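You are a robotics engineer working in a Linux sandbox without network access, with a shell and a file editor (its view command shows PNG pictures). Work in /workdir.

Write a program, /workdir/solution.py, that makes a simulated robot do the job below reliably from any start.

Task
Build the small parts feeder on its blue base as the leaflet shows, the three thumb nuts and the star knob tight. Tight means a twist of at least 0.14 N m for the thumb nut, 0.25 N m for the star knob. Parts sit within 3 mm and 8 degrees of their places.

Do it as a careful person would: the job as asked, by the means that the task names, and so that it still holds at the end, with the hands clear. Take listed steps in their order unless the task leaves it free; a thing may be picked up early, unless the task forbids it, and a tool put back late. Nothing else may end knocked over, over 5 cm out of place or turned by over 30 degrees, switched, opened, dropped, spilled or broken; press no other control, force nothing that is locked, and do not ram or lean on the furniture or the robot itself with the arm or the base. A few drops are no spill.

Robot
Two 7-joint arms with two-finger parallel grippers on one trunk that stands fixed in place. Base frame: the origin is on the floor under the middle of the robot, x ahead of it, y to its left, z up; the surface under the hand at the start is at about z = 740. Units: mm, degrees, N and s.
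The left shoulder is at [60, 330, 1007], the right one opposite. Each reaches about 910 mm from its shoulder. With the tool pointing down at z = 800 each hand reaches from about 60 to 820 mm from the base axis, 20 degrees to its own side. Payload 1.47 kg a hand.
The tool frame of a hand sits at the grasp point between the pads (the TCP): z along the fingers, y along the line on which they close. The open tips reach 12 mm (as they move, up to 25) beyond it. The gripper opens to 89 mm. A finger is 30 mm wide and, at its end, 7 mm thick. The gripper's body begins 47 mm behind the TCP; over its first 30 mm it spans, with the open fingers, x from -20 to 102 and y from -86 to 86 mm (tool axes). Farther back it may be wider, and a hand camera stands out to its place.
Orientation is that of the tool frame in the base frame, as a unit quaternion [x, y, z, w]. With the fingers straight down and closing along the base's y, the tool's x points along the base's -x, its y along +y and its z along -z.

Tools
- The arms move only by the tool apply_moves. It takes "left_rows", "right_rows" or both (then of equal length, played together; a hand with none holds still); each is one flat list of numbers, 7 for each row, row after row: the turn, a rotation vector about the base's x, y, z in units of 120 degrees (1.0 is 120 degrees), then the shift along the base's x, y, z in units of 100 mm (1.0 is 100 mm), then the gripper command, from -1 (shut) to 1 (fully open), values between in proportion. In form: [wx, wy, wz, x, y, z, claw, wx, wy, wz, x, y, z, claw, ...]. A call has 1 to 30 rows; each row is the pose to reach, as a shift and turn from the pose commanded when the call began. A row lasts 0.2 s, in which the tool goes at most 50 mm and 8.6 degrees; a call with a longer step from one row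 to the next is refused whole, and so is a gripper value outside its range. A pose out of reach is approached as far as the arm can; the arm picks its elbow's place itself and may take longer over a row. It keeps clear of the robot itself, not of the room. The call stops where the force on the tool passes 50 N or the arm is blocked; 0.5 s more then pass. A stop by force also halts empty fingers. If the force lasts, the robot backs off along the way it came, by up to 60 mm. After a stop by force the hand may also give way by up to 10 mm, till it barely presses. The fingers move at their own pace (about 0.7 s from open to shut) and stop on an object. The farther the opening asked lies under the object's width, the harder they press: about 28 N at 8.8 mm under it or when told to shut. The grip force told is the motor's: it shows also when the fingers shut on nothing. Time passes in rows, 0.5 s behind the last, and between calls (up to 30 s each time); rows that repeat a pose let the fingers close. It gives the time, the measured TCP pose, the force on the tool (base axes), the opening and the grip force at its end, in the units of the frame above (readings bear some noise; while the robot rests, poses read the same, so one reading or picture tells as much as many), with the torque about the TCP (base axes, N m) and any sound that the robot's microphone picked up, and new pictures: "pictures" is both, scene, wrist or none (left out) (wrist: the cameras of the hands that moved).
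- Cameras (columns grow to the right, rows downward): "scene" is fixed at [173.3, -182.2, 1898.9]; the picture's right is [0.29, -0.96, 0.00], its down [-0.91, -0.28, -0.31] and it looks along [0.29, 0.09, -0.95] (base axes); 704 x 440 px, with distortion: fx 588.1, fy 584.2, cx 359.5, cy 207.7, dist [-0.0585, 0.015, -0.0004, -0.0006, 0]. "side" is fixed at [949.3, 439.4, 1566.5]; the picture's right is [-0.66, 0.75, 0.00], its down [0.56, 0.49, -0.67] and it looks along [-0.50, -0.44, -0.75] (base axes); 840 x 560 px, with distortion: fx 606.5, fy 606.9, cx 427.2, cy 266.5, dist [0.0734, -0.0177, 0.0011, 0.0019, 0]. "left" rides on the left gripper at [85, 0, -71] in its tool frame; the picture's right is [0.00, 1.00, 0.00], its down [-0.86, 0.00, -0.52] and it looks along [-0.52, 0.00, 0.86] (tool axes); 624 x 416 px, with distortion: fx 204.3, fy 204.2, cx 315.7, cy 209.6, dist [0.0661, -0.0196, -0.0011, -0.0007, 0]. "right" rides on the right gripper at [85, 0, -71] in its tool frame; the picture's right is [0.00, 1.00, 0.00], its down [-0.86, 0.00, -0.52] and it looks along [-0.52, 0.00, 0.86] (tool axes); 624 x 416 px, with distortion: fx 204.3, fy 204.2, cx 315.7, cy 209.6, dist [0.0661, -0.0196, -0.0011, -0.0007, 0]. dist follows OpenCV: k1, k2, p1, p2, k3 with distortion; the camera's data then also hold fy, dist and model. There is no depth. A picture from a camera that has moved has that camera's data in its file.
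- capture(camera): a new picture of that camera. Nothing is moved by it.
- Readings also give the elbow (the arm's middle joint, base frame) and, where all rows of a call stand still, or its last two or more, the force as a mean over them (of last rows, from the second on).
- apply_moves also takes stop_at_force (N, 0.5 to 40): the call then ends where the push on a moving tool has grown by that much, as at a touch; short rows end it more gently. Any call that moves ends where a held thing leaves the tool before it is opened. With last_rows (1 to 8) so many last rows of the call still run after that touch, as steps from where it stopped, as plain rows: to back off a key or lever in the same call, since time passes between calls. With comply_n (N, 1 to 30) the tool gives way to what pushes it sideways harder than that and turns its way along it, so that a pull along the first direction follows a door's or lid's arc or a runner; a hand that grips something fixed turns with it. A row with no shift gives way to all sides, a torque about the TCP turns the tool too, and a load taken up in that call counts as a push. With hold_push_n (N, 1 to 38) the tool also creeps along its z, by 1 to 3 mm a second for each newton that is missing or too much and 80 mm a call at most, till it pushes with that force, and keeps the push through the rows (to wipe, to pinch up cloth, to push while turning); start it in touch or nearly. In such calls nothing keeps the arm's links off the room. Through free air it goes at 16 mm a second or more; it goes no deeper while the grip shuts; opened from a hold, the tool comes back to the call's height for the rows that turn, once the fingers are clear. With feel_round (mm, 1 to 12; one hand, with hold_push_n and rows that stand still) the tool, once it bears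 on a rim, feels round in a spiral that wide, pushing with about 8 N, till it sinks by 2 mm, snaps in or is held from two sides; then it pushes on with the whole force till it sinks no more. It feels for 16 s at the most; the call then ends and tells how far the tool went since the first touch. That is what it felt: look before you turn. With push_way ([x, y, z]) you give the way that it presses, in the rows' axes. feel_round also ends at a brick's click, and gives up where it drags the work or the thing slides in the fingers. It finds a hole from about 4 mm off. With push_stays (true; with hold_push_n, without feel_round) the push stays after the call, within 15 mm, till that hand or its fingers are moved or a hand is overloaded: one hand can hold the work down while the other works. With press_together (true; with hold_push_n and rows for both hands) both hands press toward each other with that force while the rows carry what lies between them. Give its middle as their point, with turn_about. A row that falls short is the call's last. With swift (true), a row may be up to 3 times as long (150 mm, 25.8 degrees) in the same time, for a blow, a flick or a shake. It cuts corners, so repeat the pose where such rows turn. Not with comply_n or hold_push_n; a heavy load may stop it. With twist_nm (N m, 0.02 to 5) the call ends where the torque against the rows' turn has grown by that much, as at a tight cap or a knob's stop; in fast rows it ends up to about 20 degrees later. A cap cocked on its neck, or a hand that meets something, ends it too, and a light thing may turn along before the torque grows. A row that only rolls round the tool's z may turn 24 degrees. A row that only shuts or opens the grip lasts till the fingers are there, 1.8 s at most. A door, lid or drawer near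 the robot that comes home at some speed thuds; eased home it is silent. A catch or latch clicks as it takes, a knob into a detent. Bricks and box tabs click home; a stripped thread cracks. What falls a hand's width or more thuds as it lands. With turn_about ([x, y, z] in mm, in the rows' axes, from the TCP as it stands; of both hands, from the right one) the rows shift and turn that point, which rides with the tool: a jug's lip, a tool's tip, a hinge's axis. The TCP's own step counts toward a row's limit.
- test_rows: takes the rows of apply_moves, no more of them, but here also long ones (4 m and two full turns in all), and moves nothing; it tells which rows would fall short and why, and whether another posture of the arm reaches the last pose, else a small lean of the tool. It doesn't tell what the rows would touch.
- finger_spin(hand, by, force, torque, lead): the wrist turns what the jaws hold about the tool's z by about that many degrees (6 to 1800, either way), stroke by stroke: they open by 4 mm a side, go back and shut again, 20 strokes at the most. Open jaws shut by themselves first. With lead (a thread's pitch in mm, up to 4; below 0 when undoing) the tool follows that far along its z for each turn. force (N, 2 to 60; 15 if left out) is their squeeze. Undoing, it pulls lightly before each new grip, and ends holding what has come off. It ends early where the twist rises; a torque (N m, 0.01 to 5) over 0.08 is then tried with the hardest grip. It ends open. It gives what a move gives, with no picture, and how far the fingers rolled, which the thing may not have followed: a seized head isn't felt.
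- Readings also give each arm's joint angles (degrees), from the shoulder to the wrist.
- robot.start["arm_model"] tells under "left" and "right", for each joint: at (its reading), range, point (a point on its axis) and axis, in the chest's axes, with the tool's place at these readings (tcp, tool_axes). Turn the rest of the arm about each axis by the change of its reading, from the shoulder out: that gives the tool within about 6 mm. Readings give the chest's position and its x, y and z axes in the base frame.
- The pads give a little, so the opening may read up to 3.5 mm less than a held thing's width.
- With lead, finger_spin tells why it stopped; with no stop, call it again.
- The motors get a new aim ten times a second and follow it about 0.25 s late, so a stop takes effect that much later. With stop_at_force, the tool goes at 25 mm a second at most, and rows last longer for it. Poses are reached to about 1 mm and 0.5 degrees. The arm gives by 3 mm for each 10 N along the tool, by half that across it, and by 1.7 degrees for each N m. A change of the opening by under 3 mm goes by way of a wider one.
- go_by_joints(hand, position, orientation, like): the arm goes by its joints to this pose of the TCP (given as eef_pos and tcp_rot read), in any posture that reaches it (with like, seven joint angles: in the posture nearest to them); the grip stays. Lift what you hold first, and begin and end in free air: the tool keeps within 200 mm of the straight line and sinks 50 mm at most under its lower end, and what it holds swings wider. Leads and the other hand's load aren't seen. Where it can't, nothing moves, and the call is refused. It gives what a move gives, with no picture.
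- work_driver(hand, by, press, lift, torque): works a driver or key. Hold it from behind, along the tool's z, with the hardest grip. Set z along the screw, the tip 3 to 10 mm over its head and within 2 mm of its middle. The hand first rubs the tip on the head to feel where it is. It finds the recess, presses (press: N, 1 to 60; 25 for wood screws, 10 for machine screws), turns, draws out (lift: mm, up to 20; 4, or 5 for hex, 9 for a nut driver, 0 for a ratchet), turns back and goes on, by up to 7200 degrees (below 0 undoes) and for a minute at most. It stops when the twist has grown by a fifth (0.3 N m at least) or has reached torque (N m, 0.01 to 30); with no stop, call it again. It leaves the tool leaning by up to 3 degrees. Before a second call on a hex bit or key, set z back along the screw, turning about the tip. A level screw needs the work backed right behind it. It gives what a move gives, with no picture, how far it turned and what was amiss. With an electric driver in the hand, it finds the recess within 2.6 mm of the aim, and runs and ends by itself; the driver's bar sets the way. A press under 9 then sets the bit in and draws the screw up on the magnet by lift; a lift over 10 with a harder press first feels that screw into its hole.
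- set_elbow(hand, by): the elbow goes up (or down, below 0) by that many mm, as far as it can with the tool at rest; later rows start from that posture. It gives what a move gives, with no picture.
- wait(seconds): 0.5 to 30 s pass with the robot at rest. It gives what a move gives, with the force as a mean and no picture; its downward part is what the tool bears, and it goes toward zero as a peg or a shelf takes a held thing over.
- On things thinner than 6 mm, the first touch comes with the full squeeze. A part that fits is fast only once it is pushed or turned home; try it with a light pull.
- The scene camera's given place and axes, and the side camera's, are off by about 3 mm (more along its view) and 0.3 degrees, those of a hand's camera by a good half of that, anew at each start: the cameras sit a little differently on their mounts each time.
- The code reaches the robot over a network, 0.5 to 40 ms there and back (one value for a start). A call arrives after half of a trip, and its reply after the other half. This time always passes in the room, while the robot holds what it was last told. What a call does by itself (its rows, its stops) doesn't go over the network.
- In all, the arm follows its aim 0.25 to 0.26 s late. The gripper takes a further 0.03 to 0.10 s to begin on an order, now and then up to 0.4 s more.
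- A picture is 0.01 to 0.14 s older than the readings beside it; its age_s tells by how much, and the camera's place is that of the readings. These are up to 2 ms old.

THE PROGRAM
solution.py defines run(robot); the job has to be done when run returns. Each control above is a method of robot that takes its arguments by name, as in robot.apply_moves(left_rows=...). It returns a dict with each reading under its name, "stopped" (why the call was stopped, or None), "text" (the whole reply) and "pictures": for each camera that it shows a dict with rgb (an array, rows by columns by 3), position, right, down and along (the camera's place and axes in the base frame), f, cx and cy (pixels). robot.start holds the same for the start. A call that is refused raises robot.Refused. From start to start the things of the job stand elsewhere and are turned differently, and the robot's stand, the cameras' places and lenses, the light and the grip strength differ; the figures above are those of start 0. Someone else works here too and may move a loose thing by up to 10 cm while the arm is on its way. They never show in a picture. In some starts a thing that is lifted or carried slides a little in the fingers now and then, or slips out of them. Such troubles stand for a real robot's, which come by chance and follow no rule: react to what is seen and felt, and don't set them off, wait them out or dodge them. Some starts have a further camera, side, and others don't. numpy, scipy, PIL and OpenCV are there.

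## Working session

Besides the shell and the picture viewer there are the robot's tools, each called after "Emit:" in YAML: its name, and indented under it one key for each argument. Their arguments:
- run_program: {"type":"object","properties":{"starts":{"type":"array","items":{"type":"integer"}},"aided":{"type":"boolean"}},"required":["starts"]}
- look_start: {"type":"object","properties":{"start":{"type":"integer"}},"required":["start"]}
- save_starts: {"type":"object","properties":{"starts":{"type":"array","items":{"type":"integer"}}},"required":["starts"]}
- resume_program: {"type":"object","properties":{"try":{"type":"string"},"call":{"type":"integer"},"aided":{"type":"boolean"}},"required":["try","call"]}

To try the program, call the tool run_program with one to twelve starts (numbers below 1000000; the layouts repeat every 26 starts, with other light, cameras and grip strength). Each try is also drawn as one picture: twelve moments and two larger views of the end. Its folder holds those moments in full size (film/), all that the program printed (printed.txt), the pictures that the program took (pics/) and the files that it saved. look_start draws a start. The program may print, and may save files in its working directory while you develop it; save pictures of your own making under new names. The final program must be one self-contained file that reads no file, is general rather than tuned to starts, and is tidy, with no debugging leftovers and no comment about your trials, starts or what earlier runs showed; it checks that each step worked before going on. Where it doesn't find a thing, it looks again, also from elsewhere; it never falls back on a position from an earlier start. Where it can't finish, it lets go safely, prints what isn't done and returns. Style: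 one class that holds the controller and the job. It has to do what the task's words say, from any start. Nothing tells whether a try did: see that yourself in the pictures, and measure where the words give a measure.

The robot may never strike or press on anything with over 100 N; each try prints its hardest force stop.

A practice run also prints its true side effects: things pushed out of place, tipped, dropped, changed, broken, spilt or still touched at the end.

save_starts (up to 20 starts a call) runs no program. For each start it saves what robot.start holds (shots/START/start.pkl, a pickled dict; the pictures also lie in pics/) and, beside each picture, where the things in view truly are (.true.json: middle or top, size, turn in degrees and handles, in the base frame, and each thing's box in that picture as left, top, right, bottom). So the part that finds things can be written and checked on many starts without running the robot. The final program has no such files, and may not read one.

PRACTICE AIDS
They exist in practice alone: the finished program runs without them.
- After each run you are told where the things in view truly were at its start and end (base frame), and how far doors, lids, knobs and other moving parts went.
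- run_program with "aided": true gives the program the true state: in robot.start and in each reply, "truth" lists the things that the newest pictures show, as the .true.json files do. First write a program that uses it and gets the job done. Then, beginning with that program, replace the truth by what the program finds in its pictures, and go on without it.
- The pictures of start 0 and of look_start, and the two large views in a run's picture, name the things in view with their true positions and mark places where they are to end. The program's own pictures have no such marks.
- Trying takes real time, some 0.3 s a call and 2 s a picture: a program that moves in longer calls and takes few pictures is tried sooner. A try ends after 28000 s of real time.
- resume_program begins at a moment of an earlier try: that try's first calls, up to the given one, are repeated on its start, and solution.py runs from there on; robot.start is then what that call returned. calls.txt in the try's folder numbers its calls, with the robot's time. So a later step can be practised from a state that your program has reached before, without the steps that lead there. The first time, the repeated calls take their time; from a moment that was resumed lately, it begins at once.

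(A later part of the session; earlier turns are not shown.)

Emit:
run_program:
  starts: [26,27,28,29]
  aided: true

```text
start 26: the program ran to its end; ended at 68 s after 64 calls; force stops 0; side effects: none; picture: runs/006_start26/film.png
truly, at the start (base frame, mm): feeder base middle [532.0, -67.0, 757.0], turned 3.0 degrees; magnet coil middle [597.0, 72.0, 773.0], turned -1.0 degrees; spring pack middle [380.0, 32.0, 784.0], turned 106.0 degrees; spring pack middle [432.0, -220.0, 792.0], turned -89.0 degrees; spring pack middle [404.0, -172.0, 751.0], turned -75.0 degrees; drive plate middle [336.0, 268.0, 777.0], turned 107.0 degrees; drive cover middle [657.0, 319.0, 784.0], turned -97.0 degrees; small feeder bowl middle [433.0, -464.0, 762.0], turned 115.0 degrees; centre cone middle [439.0, 120.0, 749.0], turned 75.0 degrees; clamp washer middle [292.0, -255.0, 758.0], turned -90.0 degrees; track wiper middle [573.0, -194.0, 757.0], turned -26.0 degrees; air jet middle [417.0, -28.0, 757.0], turned 86.0 degrees; light gate middle [574.0, -305.0, 749.0], turned 3.0 degrees; thumb nut middle [228.0, -50.0, 748.0], turned 13.0 degrees; thumb nut middle [349.0, 125.0, 747.0], turned 64.0 degrees; thumb nut middle [397.0, -129.0, 750.0], turned 92.0 degrees
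truly, at the end (base frame, mm): feeder base middle [532.0, -67.0, 757.0], turned 3.0 degrees; magnet coil middle [597.0, 72.0, 773.0], turned -1.0 degrees; spring pack middle [380.0, 32.0, 784.0], turned 106.0 degrees; spring pack middle [432.0, -220.0, 792.0], turned -89.0 degrees; spring pack middle [404.0, -172.0, 751.0], turned -75.0 degrees; drive plate middle [336.0, 268.0, 777.0], turned 107.0 degrees; drive cover middle [657.0, 319.0, 784.0], turned -97.0 degrees; small feeder bowl middle [433.0, -464.0, 762.0], turned 115.0 degrees; centre cone middle [439.0, 120.0, 749.0], turned 75.0 degrees; clamp washer middle [292.0, -255.0, 758.0], turned -90.0 degrees; track wiper middle [573.0, -194.0, 757.0], turned -26.0 degrees; air jet middle [417.0, -28.0, 757.0], turned 86.0 degrees; light gate middle [574.0, -305.0, 749.0], turned 3.0 degrees; thumb nut middle [228.0, -50.0, 748.0], turned 13.0 degrees; thumb nut middle [349.0, 125.0, 747.0], turned 64.0 degrees; thumb nut middle [397.0, -129.0, 750.0], turned 92.0 degrees
 -0.  1.] [-0.7 -0.1  0.2] [-0.3 -0.2  0.2] 4.6
right True [-43. -42.  -1. 139.  -1.  83.   1.] [ 1.  0. -1.  0. -0. -0.  0.] [ 0.2 -0.3 -0.3] [ 0.4 -0.2 -0.3] 4.2
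left True [-16. -36.   2. 152.   1.  63. -15.] [ 1.  0. -0. -0. -0.  0.  1.] [ 0.  -0.4 -0.4] [ 0.  -0.4  0.1] 2.5
left True [-11.  -8.   2. 138.   8.  29. -15.] [ 1.  0. -1. -0. -0.  0.  0.] [ 0.1 -0.5 -0.3] [-0.2 -0.3 -0.1] 2.2
left True [  3.  -1.  22. 129. -16.  33.  37.] [-1. -0.  1. -0.  0.  0. -0.] [-0.6 -0.7  0. ] [-0.5 -0.2 -0.2] 2.7
left True [ 34. -23.   1. 143.   1.  60.  35.] [-1.  0.  1. -0.  1.  0. -1.] [ 0.2 -0.1 -0.1] [ 0.2 -0.3 -0.1] 2.3
left True [  41.   27.    2.   91.   -1.   61. -127.] [-2.  0.  3. -0. -2.  0.  1.] [-0.1 -0.3 -0.3] [-0.1 -0.2 -0.4] 4.7
left True [ 49.  56.  -5.  49.  -5.  87. -39.] [ 0.  0. -0. -0.  0.  0.  0.] [-0.5 -0.4 -0.7] [-0.2 -0.4 -0.2] 3.3
left True [30. 33.  3. 84. 11. 60. 31.] [-0.  0.  0. -0. -0.  0.  0.] [-0.2  0.5  0.4] [0.1 0.2 0.3] 2.9
left True [ 38.  31.   1.  90.  -1.  59. 129.] [ 1.  0. -1. -0.  1.  0. -0.] [-0.   0.1  0.1] [-0.1 -0.1  0.3] 3.5
left True [ 38.  27.   1.  83.  -1.  70. 129.] [ 1.  0. -1. -0.  1.  0. -0.] [-0.  -0.3  0.1] [-0.  -0.2 -0.3] 1.8
left True [-43. -42.  -1. 139.  -1.  83.   1.] [ 1.  0. -1. -0. -1. -0.  1.] [-0.2  0.1 -0.2] [0.2 0.  0. ] 4.1
right True [-16. -36.   2. 152.   1.  63. -15.] [ 1.  0. -1. -0. -0.  0.  0.] [-0.3 -0.3 -0.2] [-0.1 -0.1  0. ] 2.1
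right True [-11.  -8.   2. 138.   8.  29. -15.] [ 1.  0. -1. -0.  0.  0. -0.] [-0.1  0.   0.2] [ 0.1  0.  -0.1] 2.2
right True [  3.  -1.  22. 129. -16.  33.  37.] [-1. -0.  1.  0. -0. -0.  0.] [ 0.  -0.7 -0.2] [0.  0.2 0.1] 4.1
right True [ 34. -23.   1. 143.   1.  60.  35.] [-1. -0.  1. -0.  1.  0. -1.] [-0.6 -0.3  0.5] [ 0.  -0.2  0.5] 2.2
right True [ 27.  13.  -1. 112.   0.  55. 127.] [ 0.  0. -0. -0.  0.  0. -0.] [0.2 0.2 0. ] [-0.1  0.3  0.2] 3.3
right True [21. 35.  1. 84.  9. 73. 35.] [-0. -0.  1.  0. -1. -0.  0.] [-0.1 -0.2 -0.5] [-0.2 -0.1 -0.3] 3.4
right True [ 39.  37.  -2.  76.  -8.  78. -35.] [-1. -0.  1.  0. -1. -0.  0.] [0.  0.  0.3] [ 0.1 -0.2  0.1] 2.9
right True [  33.   17.   -2.  111.    1.   52. -129.] [-3. -0.  4.  0. -1. -0.  1.] [0.2 0.4 0.3] [0.2 0.4 0.1] 3.4
right True [  34.   12.   -3.  104.    1.   64. -129.] [-5. -0.  6.  0. -1. -0.  1.] [ 0.7 -0.6 -0.1] [-0.5  0.3  0.3] 1.8
right True [-43. -42.  -1. 139.  -1.  83.   1.] [ 2. -0. -1.  0. -1.  0.  1.] [-0.5  0.3  0.4] [0.  0.2 0.5] 4.0
wall 1797879717.5762658 1797879790.0241766

start 27: the program ran to its end; ended at 66 s after 64 calls; force stops 0; side effects: none; picture: runs/006_start27/film.png
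truly, at the start (base frame, mm): feeder base middle [492.0, -161.0, 757.0], turned 87.0 degrees; magnet coil middle [475.0, 150.0, 773.0], turned 131.0 degrees; spring pack middle [517.0, -35.0, 784.0], turned 32.0 degrees; spring pack middle [430.0, 57.0, 784.0], turned 137.0 degrees; spring pack middle [309.0, -40.0, 792.0], turned 131.0 degrees; drive plate middle [411.0, 306.0, 777.0], turned 136.0 degrees; drive cover middle [676.0, 271.0, 784.0], turned 130.0 degrees; small feeder bowl middle [468.0, -536.0, 762.0], turned -3.0 degrees; centre cone middle [588.0, 42.0, 749.0], turned -104.0 degrees; clamp washer middle [342.0, -305.0, 758.0], turned -90.0 degrees; track wiper middle [637.0, -347.0, 757.0], turned 33.0 degrees; air jet middle [636.0, -420.0, 757.0], turned -41.0 degrees; light gate middle [634.0, -97.0, 757.0], turned -117.0 degrees; thumb nut middle [298.0, -365.0, 747.0], turned 31.0 degrees; thumb nut middle [509.0, -404.0, 747.0], turned -106.0 degrees; thumb nut middle [382.0, 131.0, 747.0], turned 179.0 degrees
truly, at the end (base frame, mm): feeder base middle [492.0, -161.0, 757.0], turned 87.0 degrees; magnet coil middle [475.0, 150.0, 773.0], turned 131.0 degrees; spring pack middle [517.0, -35.0, 784.0], turned 32.0 degrees; spring pack middle [430.0, 57.0, 784.0], turned 137.0 degrees; spring pack middle [309.0, -40.0, 792.0], turned 131.0 degrees; drive plate middle [411.0, 306.0, 777.0], turned 136.0 degrees; drive cover middle [676.0, 271.0, 784.0], turned 130.0 degrees; small feeder bowl middle [468.0, -536.0, 762.0], turned -3.0 degrees; centre cone middle [588.0, 42.0, 749.0], turned -104.0 degrees; clamp washer middle [342.0, -305.0, 758.0], turned -90.0 degrees; track wiper middle [637.0, -347.0, 757.0], turned 33.0 degrees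; air jet middle [636.0, -420.0, 757.0], turned -41.0 degrees; light gate middle [634.0, -97.0, 757.0], turned -117.0 degrees; thumb nut middle [298.0, -365.0, 747.0], turned 31.0 degrees; thumb nut middle [509.0, -404.0, 747.0], turned -106.0 degrees; thumb nut middle [382.0, 131.0, 747.0], turned 179.0 degrees
 [-0.5  0.1  0.3] [-0.4  0.1  0.2] 4.6
right True [-43. -42.  -1. 139.  -1.  83.   1.] [ 1. -0. -1.  0. -1.  0.  1.] [-0.5  0.2  0.2] [-0.2  0.2  0.3] 4.2
left True [-16. -36.   2. 152.   1.  63. -15.] [ 0. -0. -1.  0. -0. -0.  0.] [-0.4  0.1  0. ] [-0.4 -0.1 -0.2] 2.1
left True [-11.  -8.   2. 138.   8.  29. -15.] [ 0.  0. -0. -0.  0.  0.  0.] [ 0.5 -0.2 -0.4] [ 0.2  0.  -0.1] 2.2
left True [  3.  -1.  22. 129. -16.  33.  37.] [-1. -0.  1.  0.  1. -0. -0.] [ 0.   0.7 -0.1] [ 0.   0.6 -0.1] 4.0
left True [ 34. -23.   1. 143.   1.  60.  35.] [-1. -0.  1.  0.  0. -0. -0.] [-0.6 -0.4  0.3] [-0.3 -0.3 -0.1] 2.0
left True [  50.   35.    2.   79.   -1.   66. -127.] [-2.  0.  2. -0. -1.  0.  1.] [ 0.3 -0.1  0. ] [ 0.1  0.1 -0.1] 4.7
left True [ 57.  41.  -3.  76. -10.  60. -33.] [-1.  0.  1. -0. -1.  0.  0.] [ 0.4 -0.   0.4] [ 0.1 -0.   0.2] 3.3
left True [42. 42. -1. 70. 13. 66. 31.] [-0.  0.  1. -0. -0.  0.  0.] [ 0.3 -0.1  0.4] [ 0.5 -0.  -0.1] 2.7
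left True [ 47.  39.   1.  77.  -0.  64. 129.] [ 1. -0. -1.  0.  1. -0. -0.] [-0.1  0.4  0.6] [-0.4 -0.3 -0.3] 3.4
left True [ 47.  36.   1.  68.  -1.  75. 129.] [ 1. -0. -1.  0.  1. -0. -0.] [-0.3 -0.  -0.4] [-0.1 -0.1  0.3] 1.7
left True [-43. -42.  -1. 139.  -1.  83.   1.] [ 1. -0. -1.  0. -1. -0.  1.] [-0.7  0.  -0.1] [-0.3  0.   0.1] 4.1
right True [-16. -36.   2. 152.   1.  63. -15.] [ 0.  0. -0. -0. -0.  0.  0.] [ 0.2 -0.1 -0.2] [ 0.  -0.1 -0.4] 2.0
right True [-11.  -8.   2. 138.   8.  29. -15.] [ 0.  0. -0. -0. -0.  0.  0.] [ 0.5  0.  -0.3] [ 0.2 -0.2 -0.3] 2.1
right True [  3.  -1.  22. 129. -16.  33.  37.] [-1.  0.  1. -0.  0.  0. -0.] [0.1 0.3 0. ] [0.  0.3 0. ] 2.5
right True [ 34. -23.   1. 143.   1.  60.  35.] [-1.  0.  1. -0.  1. -0. -1.] [-0.3 -0.3 -0.5] [-0.3 -0.2 -0.4] 2.1
right True [ 71.  -0. -53. 129.  -0.  51. 127.] [-8.  0.  8.  0.  0. -0. -0.] [ 0.1 -0.5 -0.6] [-0.1 -0.2 -0.6] 3.3
right True [ 12.  20.   2. 107.   9.  65.  33.] [ 0.  0. -0. -0.  0.  0.  0.] [0.5 0.3 0.1] [0.3 0.3 0. ] 3.3
right True [ 34.  22.  -4. 100.  -8.  70. -33.] [-1.  0.  1.  0. -0.  0.  0.] [0.7 0.1 0.7] [0.6 0.  0.5] 2.8
right True [  35.    4.  -12.  129.    1.   47. -129.] [-5. -0.  5.  0. -1. -0.  1.] [-0.3 -0.1 -0.6] [-0.1  0.2 -0.5] 3.3
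right True [   3.   -3.   20.  122.    1.   61. -129.] [ 2.  0. -2. -0. -0.  0.  0.] [-0.6 -0.6 -0.9] [ 0.4 -0.1  0.2] 2.1
right True [-43. -42.  -1. 139.  -1.  83.   1.] [ 1. -0. -1.  0. -1. -0.  1.] [-0.4  0.5  0.3] [0.1 0.5 0.4] 4.0
wall 1797879718.5814009 1797879791.255481

start 28: the program ran to its end; ended at 71 s after 64 calls; force stops 0; side effects: none; picture: runs/006_start28/film.png
truly, at the start (base frame, mm): feeder base middle [457.0, -80.0, 757.0], turned -90.0 degrees; magnet coil middle [482.0, 193.0, 773.0], turned -67.0 degrees; spring pack middle [322.0, -83.0, 792.0], turned 81.0 degrees; spring pack middle [259.0, -36.0, 792.0], turned -110.0 degrees; spring pack middle [373.0, -386.0, 784.0], turned -16.0 degrees; drive plate middle [341.0, 263.0, 777.0], turned -5.0 degrees; drive cover middle [617.0, 283.0, 784.0], turned 93.0 degrees; small feeder bowl middle [577.0, -474.0, 762.0], turned -58.0 degrees; centre cone middle [459.0, 74.0, 749.0], turned 114.0 degrees; clamp washer middle [292.0, -255.0, 758.0], turned -90.0 degrees; track wiper middle [325.0, -169.0, 765.0], turned 131.0 degrees; air jet middle [237.0, -250.0, 757.0], turned -165.0 degrees; light gate middle [579.0, 27.0, 757.0], turned -101.0 degrees; thumb nut middle [227.0, -189.0, 748.0], turned -120.0 degrees; thumb nut middle [596.0, -153.0, 747.0], turned 10.0 degrees; thumb nut middle [293.0, -333.0, 747.0], turned -18.0 degrees
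truly, at the end (base frame, mm): feeder base middle [457.0, -80.0, 757.0], turned -90.0 degrees; magnet coil middle [482.0, 193.0, 773.0], turned -67.0 degrees; spring pack middle [322.0, -83.0, 792.0], turned 81.0 degrees; spring pack middle [259.0, -36.0, 792.0], turned -110.0 degrees; spring pack middle [373.0, -386.0, 784.0], turned -16.0 degrees; drive plate middle [341.0, 263.0, 777.0], turned -5.0 degrees; drive cover middle [617.0, 283.0, 784.0], turned 93.0 degrees; small feeder bowl middle [577.0, -474.0, 762.0], turned -58.0 degrees; centre cone middle [459.0, 74.0, 749.0], turned 114.0 degrees; clamp washer middle [292.0, -255.0, 758.0], turned -90.0 degrees; track wiper middle [325.0, -169.0, 765.0], turned 131.0 degrees; air jet middle [237.0, -250.0, 757.0], turned -165.0 degrees; light gate middle [579.0, 27.0, 757.0], turned -101.0 degrees; thumb nut middle [227.0, -189.0, 748.0], turned -120.0 degrees; thumb nut middle [596.0, -153.0, 747.0], turned 10.0 degrees; thumb nut middle [293.0, -333.0, 747.0], turned -18.0 degrees
.5  0.1  0.3] [-0.1  0.   0.4] 4.4
right True [-43. -42.  -1. 139.  -1.  83.   1.] [ 1. -0. -1.  0. -1. -0.  1.] [-0.3 -0.3  0.2] [-0.2 -0.5  0.2] 4.6
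left True [-16. -36.   2. 152.   1.  63. -15.] [ 1. -0. -1.  0. -0. -0.  0.] [-0.1 -0.4 -0.5] [-0.2 -0.1 -0.2] 2.3
left True [-11.  -8.   2. 138.   8.  29. -15.] [ 1. -0. -1. -0. -0.  0.  0.] [ 0.1 -0.1 -0.7] [-0.2  0.   0. ] 2.2
left True [  3.  -1.  22. 129. -16.  33.  37.] [-1. -0.  1.  0.  0. -0. -0.] [ 0.1  0.4 -0.4] [ 0.1  0.4 -0.3] 3.3
left True [ 34. -23.   1. 143.   1.  60.  35.] [-2.  0.  2. -0.  0.  0. -0.] [ 1.1 -0.5  0.4] [ 1.  -0.4  0.2] 2.9
left True [  48.   19.    1.  104.   -0.   57. -127.] [-3.  0.  3. -0. -1.  0.  0.] [1.4 0.  0. ] [1.2 0.  0.1] 4.8
left True [ 51.  41.   1.  73. -10.  78. -35.] [-1.  0.  1. -0. -1.  0.  0.] [ 0.6 -0.1  0.3] [0.7 0.1 0. ] 3.4
left True [39. 45. -1. 63. 10. 84. 35.] [ 0. -0. -1.  0.  1. -0. -0.] [ 0.6  0.3 -0.2] [ 0.6  0.3 -0.2] 4.4
left True [ 43.  22.   1. 103.  -1.  54. 129.] [ 0. -0. -0. -0. -0.  0.  0.] [-0.   0.3  0.3] [0.2 0.1 0.3] 3.4
left True [ 43.  18.   2.  97.  -1.  66. 129.] [ 1. -0. -1.  0.  0.  0. -0.] [-0.3  0.6  0.3] [-0.1  0.4  0.2] 1.7
left True [-43. -42.  -1. 139.  -1.  83.   1.] [ 1. -0. -1.  0. -1.  0.  0.] [-0.3 -0.1  0.3] [ 0.  -0.2  0.3] 4.0
right True [-16. -36.   2. 152.   1.  63. -15.] [ 0. -0. -0.  0. -0. -0.  0.] [-0.1  0.4  0.1] [-0.1  0.4 -0.2] 2.0
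right True [-11.  -8.   2. 138.   8.  29. -15.] [ 0.  0. -0.  0.  0.  0. -0.] [-0.2  0.4 -0.7] [ 0.   0.3 -0.2] 2.2
right True [  3.  -1.  22. 129. -16.  33.  37.] [-1. -0.  1. -0.  0.  0.  0.] [ 0.  -1.  -0.4] [ 0.   0.3 -0.2] 4.1
right True [ 34. -23.   1. 143.   1.  60.  35.] [-1. -0.  1.  0.  0. -0. -0.] [-0.4  0.7  0. ] [-0.4  0.  -0.2] 2.1
right True [  2.   1.  27. 128.  -0.  51. 127.] [ 8.  0. -8. -0.  0.  0. -0.] [ 0.5 -0.3 -0.2] [ 0.2 -0.3 -0.5] 3.4
right True [ 23.  21.   2. 105.   9.  66.  33.] [-1. -0.  1.  0. -0. -0.  0.] [-0.  -0.1 -0.5] [-0.1 -0.  -0.2] 3.3
right True [ 44.  23.  -3.  99.  -8.  70. -33.] [-1.  0.  2. -0. -0.  0.  0.] [ 0.4 -0.2  0. ] [ 0.   0.4 -0.1] 2.9
right True [  43.    5.   -9.  128.    1.   48. -129.] [-5.  0.  5. -0. -1.  0.  1.] [0.3 0.4 0. ] [ 0.5  0.4 -0.2] 3.4
right True [   3.   -2.   30.  121.    1.   61. -129.] [ 1.  0. -1.  0.  0. -0.  0.] [-0.1  0.7  0. ] [ 0.   0.5 -0.4] 2.3
right True [-43. -42.  -1. 139.  -1.  83.   1.] [ 1. -0. -1.  0. -0. -0.  0.] [-0.3  0.1  0.3] [0.  0.2 0.2] 4.0
wall 1797879718.8074472 1797879794.5573895

start 29: the program ran to its end; ended at 65 s after 64 calls; force stops 0; side effects: none; picture: runs/006_start29/film.png
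truly, at the start (base frame, mm): feeder base middle [520.0, -13.0, 757.0], turned -93.0 degrees; magnet coil middle [674.0, 256.0, 773.0], turned -81.0 degrees; spring pack middle [696.0, 136.0, 784.0], turned 29.0 degrees; spring pack middle [552.0, 242.0, 784.0], turned 6.0 degrees; spring pack middle [429.0, 118.0, 792.0], turned 24.0 degrees; drive plate middle [410.0, 314.0, 777.0], turned 100.0 degrees; drive cover middle [698.0, 414.0, 784.0], turned -151.0 degrees; small feeder bowl middle [564.0, -414.0, 762.0], turned 15.0 degrees; centre cone middle [577.0, 136.0, 749.0], turned -96.0 degrees; clamp washer middle [392.0, -155.0, 758.0], turned -90.0 degrees; track wiper middle [424.0, -236.0, 757.0], turned 10.0 degrees; air jet middle [575.0, -248.0, 757.0], turned 70.0 degrees; light gate middle [669.0, -50.0, 757.0], turned 30.0 degrees; thumb nut middle [343.0, -15.0, 750.0], turned -112.0 degrees; thumb nut middle [350.0, -216.0, 747.0], turned 47.0 degrees; thumb nut middle [648.0, 106.0, 747.0], turned 25.0 degrees
truly, at the end (base frame, mm): feeder base middle [520.0, -13.0, 757.0], turned -93.0 degrees; magnet coil middle [674.0, 256.0, 773.0], turned -81.0 degrees; spring pack middle [696.0, 136.0, 784.0], turned 29.0 degrees; spring pack middle [552.0, 242.0, 784.0], turned 6.0 degrees; spring pack middle [429.0, 118.0, 792.0], turned 24.0 degrees; drive plate middle [410.0, 314.0, 777.0], turned 100.0 degrees; drive cover middle [698.0, 414.0, 784.0], turned -151.0 degrees; small feeder bowl middle [564.0, -414.0, 762.0], turned 15.0 degrees; centre cone middle [577.0, 136.0, 749.0], turned -96.0 degrees; clamp washer middle [392.0, -155.0, 758.0], turned -90.0 degrees; track wiper middle [424.0, -236.0, 757.0], turned 10.0 degrees; air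 jet middle [575.0, -248.0, 757.0], turned 70.0 degrees; light gate middle [669.0, -50.0, 757.0], turned 30.0 degrees; thumb nut middle [343.0, -15.0, 750.0], turned -112.0 degrees; thumb nut middle [350.0, -216.0, 747.0], turned 47.0 degrees; thumb nut middle [648.0, 106.0, 747.0], turned 25.0 degrees
 [ 0.3  0.4 -0.1] [ 0.4  0.2 -0.1] 4.3
right True [-43. -42.  -1. 139.  -1.  83.   1.] [ 1.  0. -1. -0. -1.  0.  1.] [ 0.   0.  -0.1] [-0.1  0.  -0.2] 4.3
left True [-16. -36.   2. 152.   1.  63. -15.] [ 0. -0. -0.  0. -0. -0.  0.] [-0.3  0.1 -1.2] [-0.4 -0.1  0. ] 2.0
left True [-11.  -8.   2. 138.   8.  29. -15.] [ 0.  0. -0. -0. -1. -0.  1.] [-0.3 -0.3 -0.7] [ 0.1  0.  -0.2] 2.2
left True [  3.  -1.  22. 129. -16.  33.  37.] [-1.  0.  1. -0.  0.  0. -0.] [ 0.2 -0.6  0.1] [ 0.3 -0.2  0.3] 2.5
left True [ 34. -23.   1. 143.   1.  60.  35.] [-1. -0.  1.  0.  0. -0. -0.] [-0.1  0.   0.6] [-0.1 -0.1  0.2] 2.1
left True [  38.   19.    1.  103.   -0.   57. -127.] [-2.  0.  2. -0. -1.  0.  1.] [-0.6  0.   0.5] [ 0.  -0.5 -0.4] 4.6
left True [ 42.  42.   2.  72. -11.  78. -35.] [-0.  0.  1. -0. -1.  0.  0.] [ 0.3 -0.3 -0.3] [ 0.3 -0.  -0.4] 3.3
left True [30. 46. -1. 62. 10. 84. 35.] [ 0.  0. -0. -0.  0.  0. -0.] [ 0.4 -0.3  0.4] [ 0.1 -0.5  0.1] 2.8
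left True [ 34.  23.   1. 103.  -1.  55. 129.] [ 0.  0. -0. -0.  0.  0. -0.] [0.1 0.4 0. ] [0.3 0.3 0. ] 3.3
left True [ 34.  18.   2.  96.  -1.  66. 129.] [ 1.  0. -1. -0.  0.  0. -0.] [-0.  -0.1  0.5] [-0.  -0.2 -0.1] 1.7
left True [-43. -42.  -1. 139.  -1.  83.   1.] [ 1.  0. -1. -0. -1.  0.  0.] [-0.5 -0.4 -0.1] [-0.2 -0.4 -0.4] 3.9
right True [-16. -36.   2. 152.   1.  63. -15.] [ 1.  0. -0. -0. -0.  0.  0.] [ 0.2  0.6 -0.5] [0.1 0.5 0.4] 1.9
right True [-11.  -8.   2. 138.   8.  29. -15.] [ 1. -0. -1.  0.  0. -0. -0.] [ 0.2 -0.1 -0.2] [ 0.3 -0.3  0.1] 2.2
right True [  3.  -1.  22. 129. -16.  33.  37.] [-1. -0.  1. -0.  0. -0.  0.] [ 0.3 -0.9  0. ] [-0.1  0.3  0. ] 3.9
right True [ 34. -23.   1. 143.   1.  60.  35.] [-1. -0.  1. -0.  1. -0. -1.] [-0.6  0.3  0. ] [-0.1  0.2  0. ] 2.1
right True [ 33.  17.  -1. 107.   0.  56. 127.] [ 0.  0. -0. -0. -0.  0. -0.] [0.6 0.6 0.5] [0.1 0.3 0.2] 3.3
right True [28. 39. -0. 78. 10. 76. 35.] [-0.  0.  0.  0. -0.  0.  0.] [ 0.1 -0.3 -0.1] [ 0.1 -0.3 -0.1] 3.2
right True [ 43.  42.  -1.  69.  -9.  81. -35.] [-1. -0.  1.  0. -1. -0.  0.] [-0.4 -0.2 -0.4] [ 0.4 -0.1 -0.2] 2.8
right True [  38.   20.   -2.  107.    1.   53. -129.] [-3.  0.  4. -0. -2.  0.  1.] [-0.   0.2  0.1] [-0.   0.3 -0.1] 3.3
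right True [  38.   15.   -2.  100.    1.   65. -129.] [-5.  0.  5. -0. -1.  0.  1.] [ 0.4 -0.3 -0.6] [ 0.2 -0.3 -0.4] 1.7
right True [-43. -42.  -1. 139.  -1.  83.   1.] [ 2.  0. -1. -0. -1.  0.  1.] [-0.4 -0.6  0.4] [ 0.1 -0.5  0.4] 4.0
wall 1797879718.7910068 1797879791.7296212
```

```bash
cd /workdir; grep wall runs/*/printed.txt
```

```text
runs/006_start26/printed.txt:wall 1797879717.5762658 1797879790.0241766
runs/006_start27/printed.txt:wall 1797879718.5814009 1797879791.255481
runs/006_start28/printed.txt:wall 1797879718.8074472 1797879794.5573895
runs/006_start29/printed.txt:wall 1797879718.7910068 1797879791.7296212
```

```bash
cd /workdir && sed -i 's/^        print(h, ok, q.round.*$/        if not ok: print("failed", h, q.round())/' solution.py
```

```text
(no output)
```

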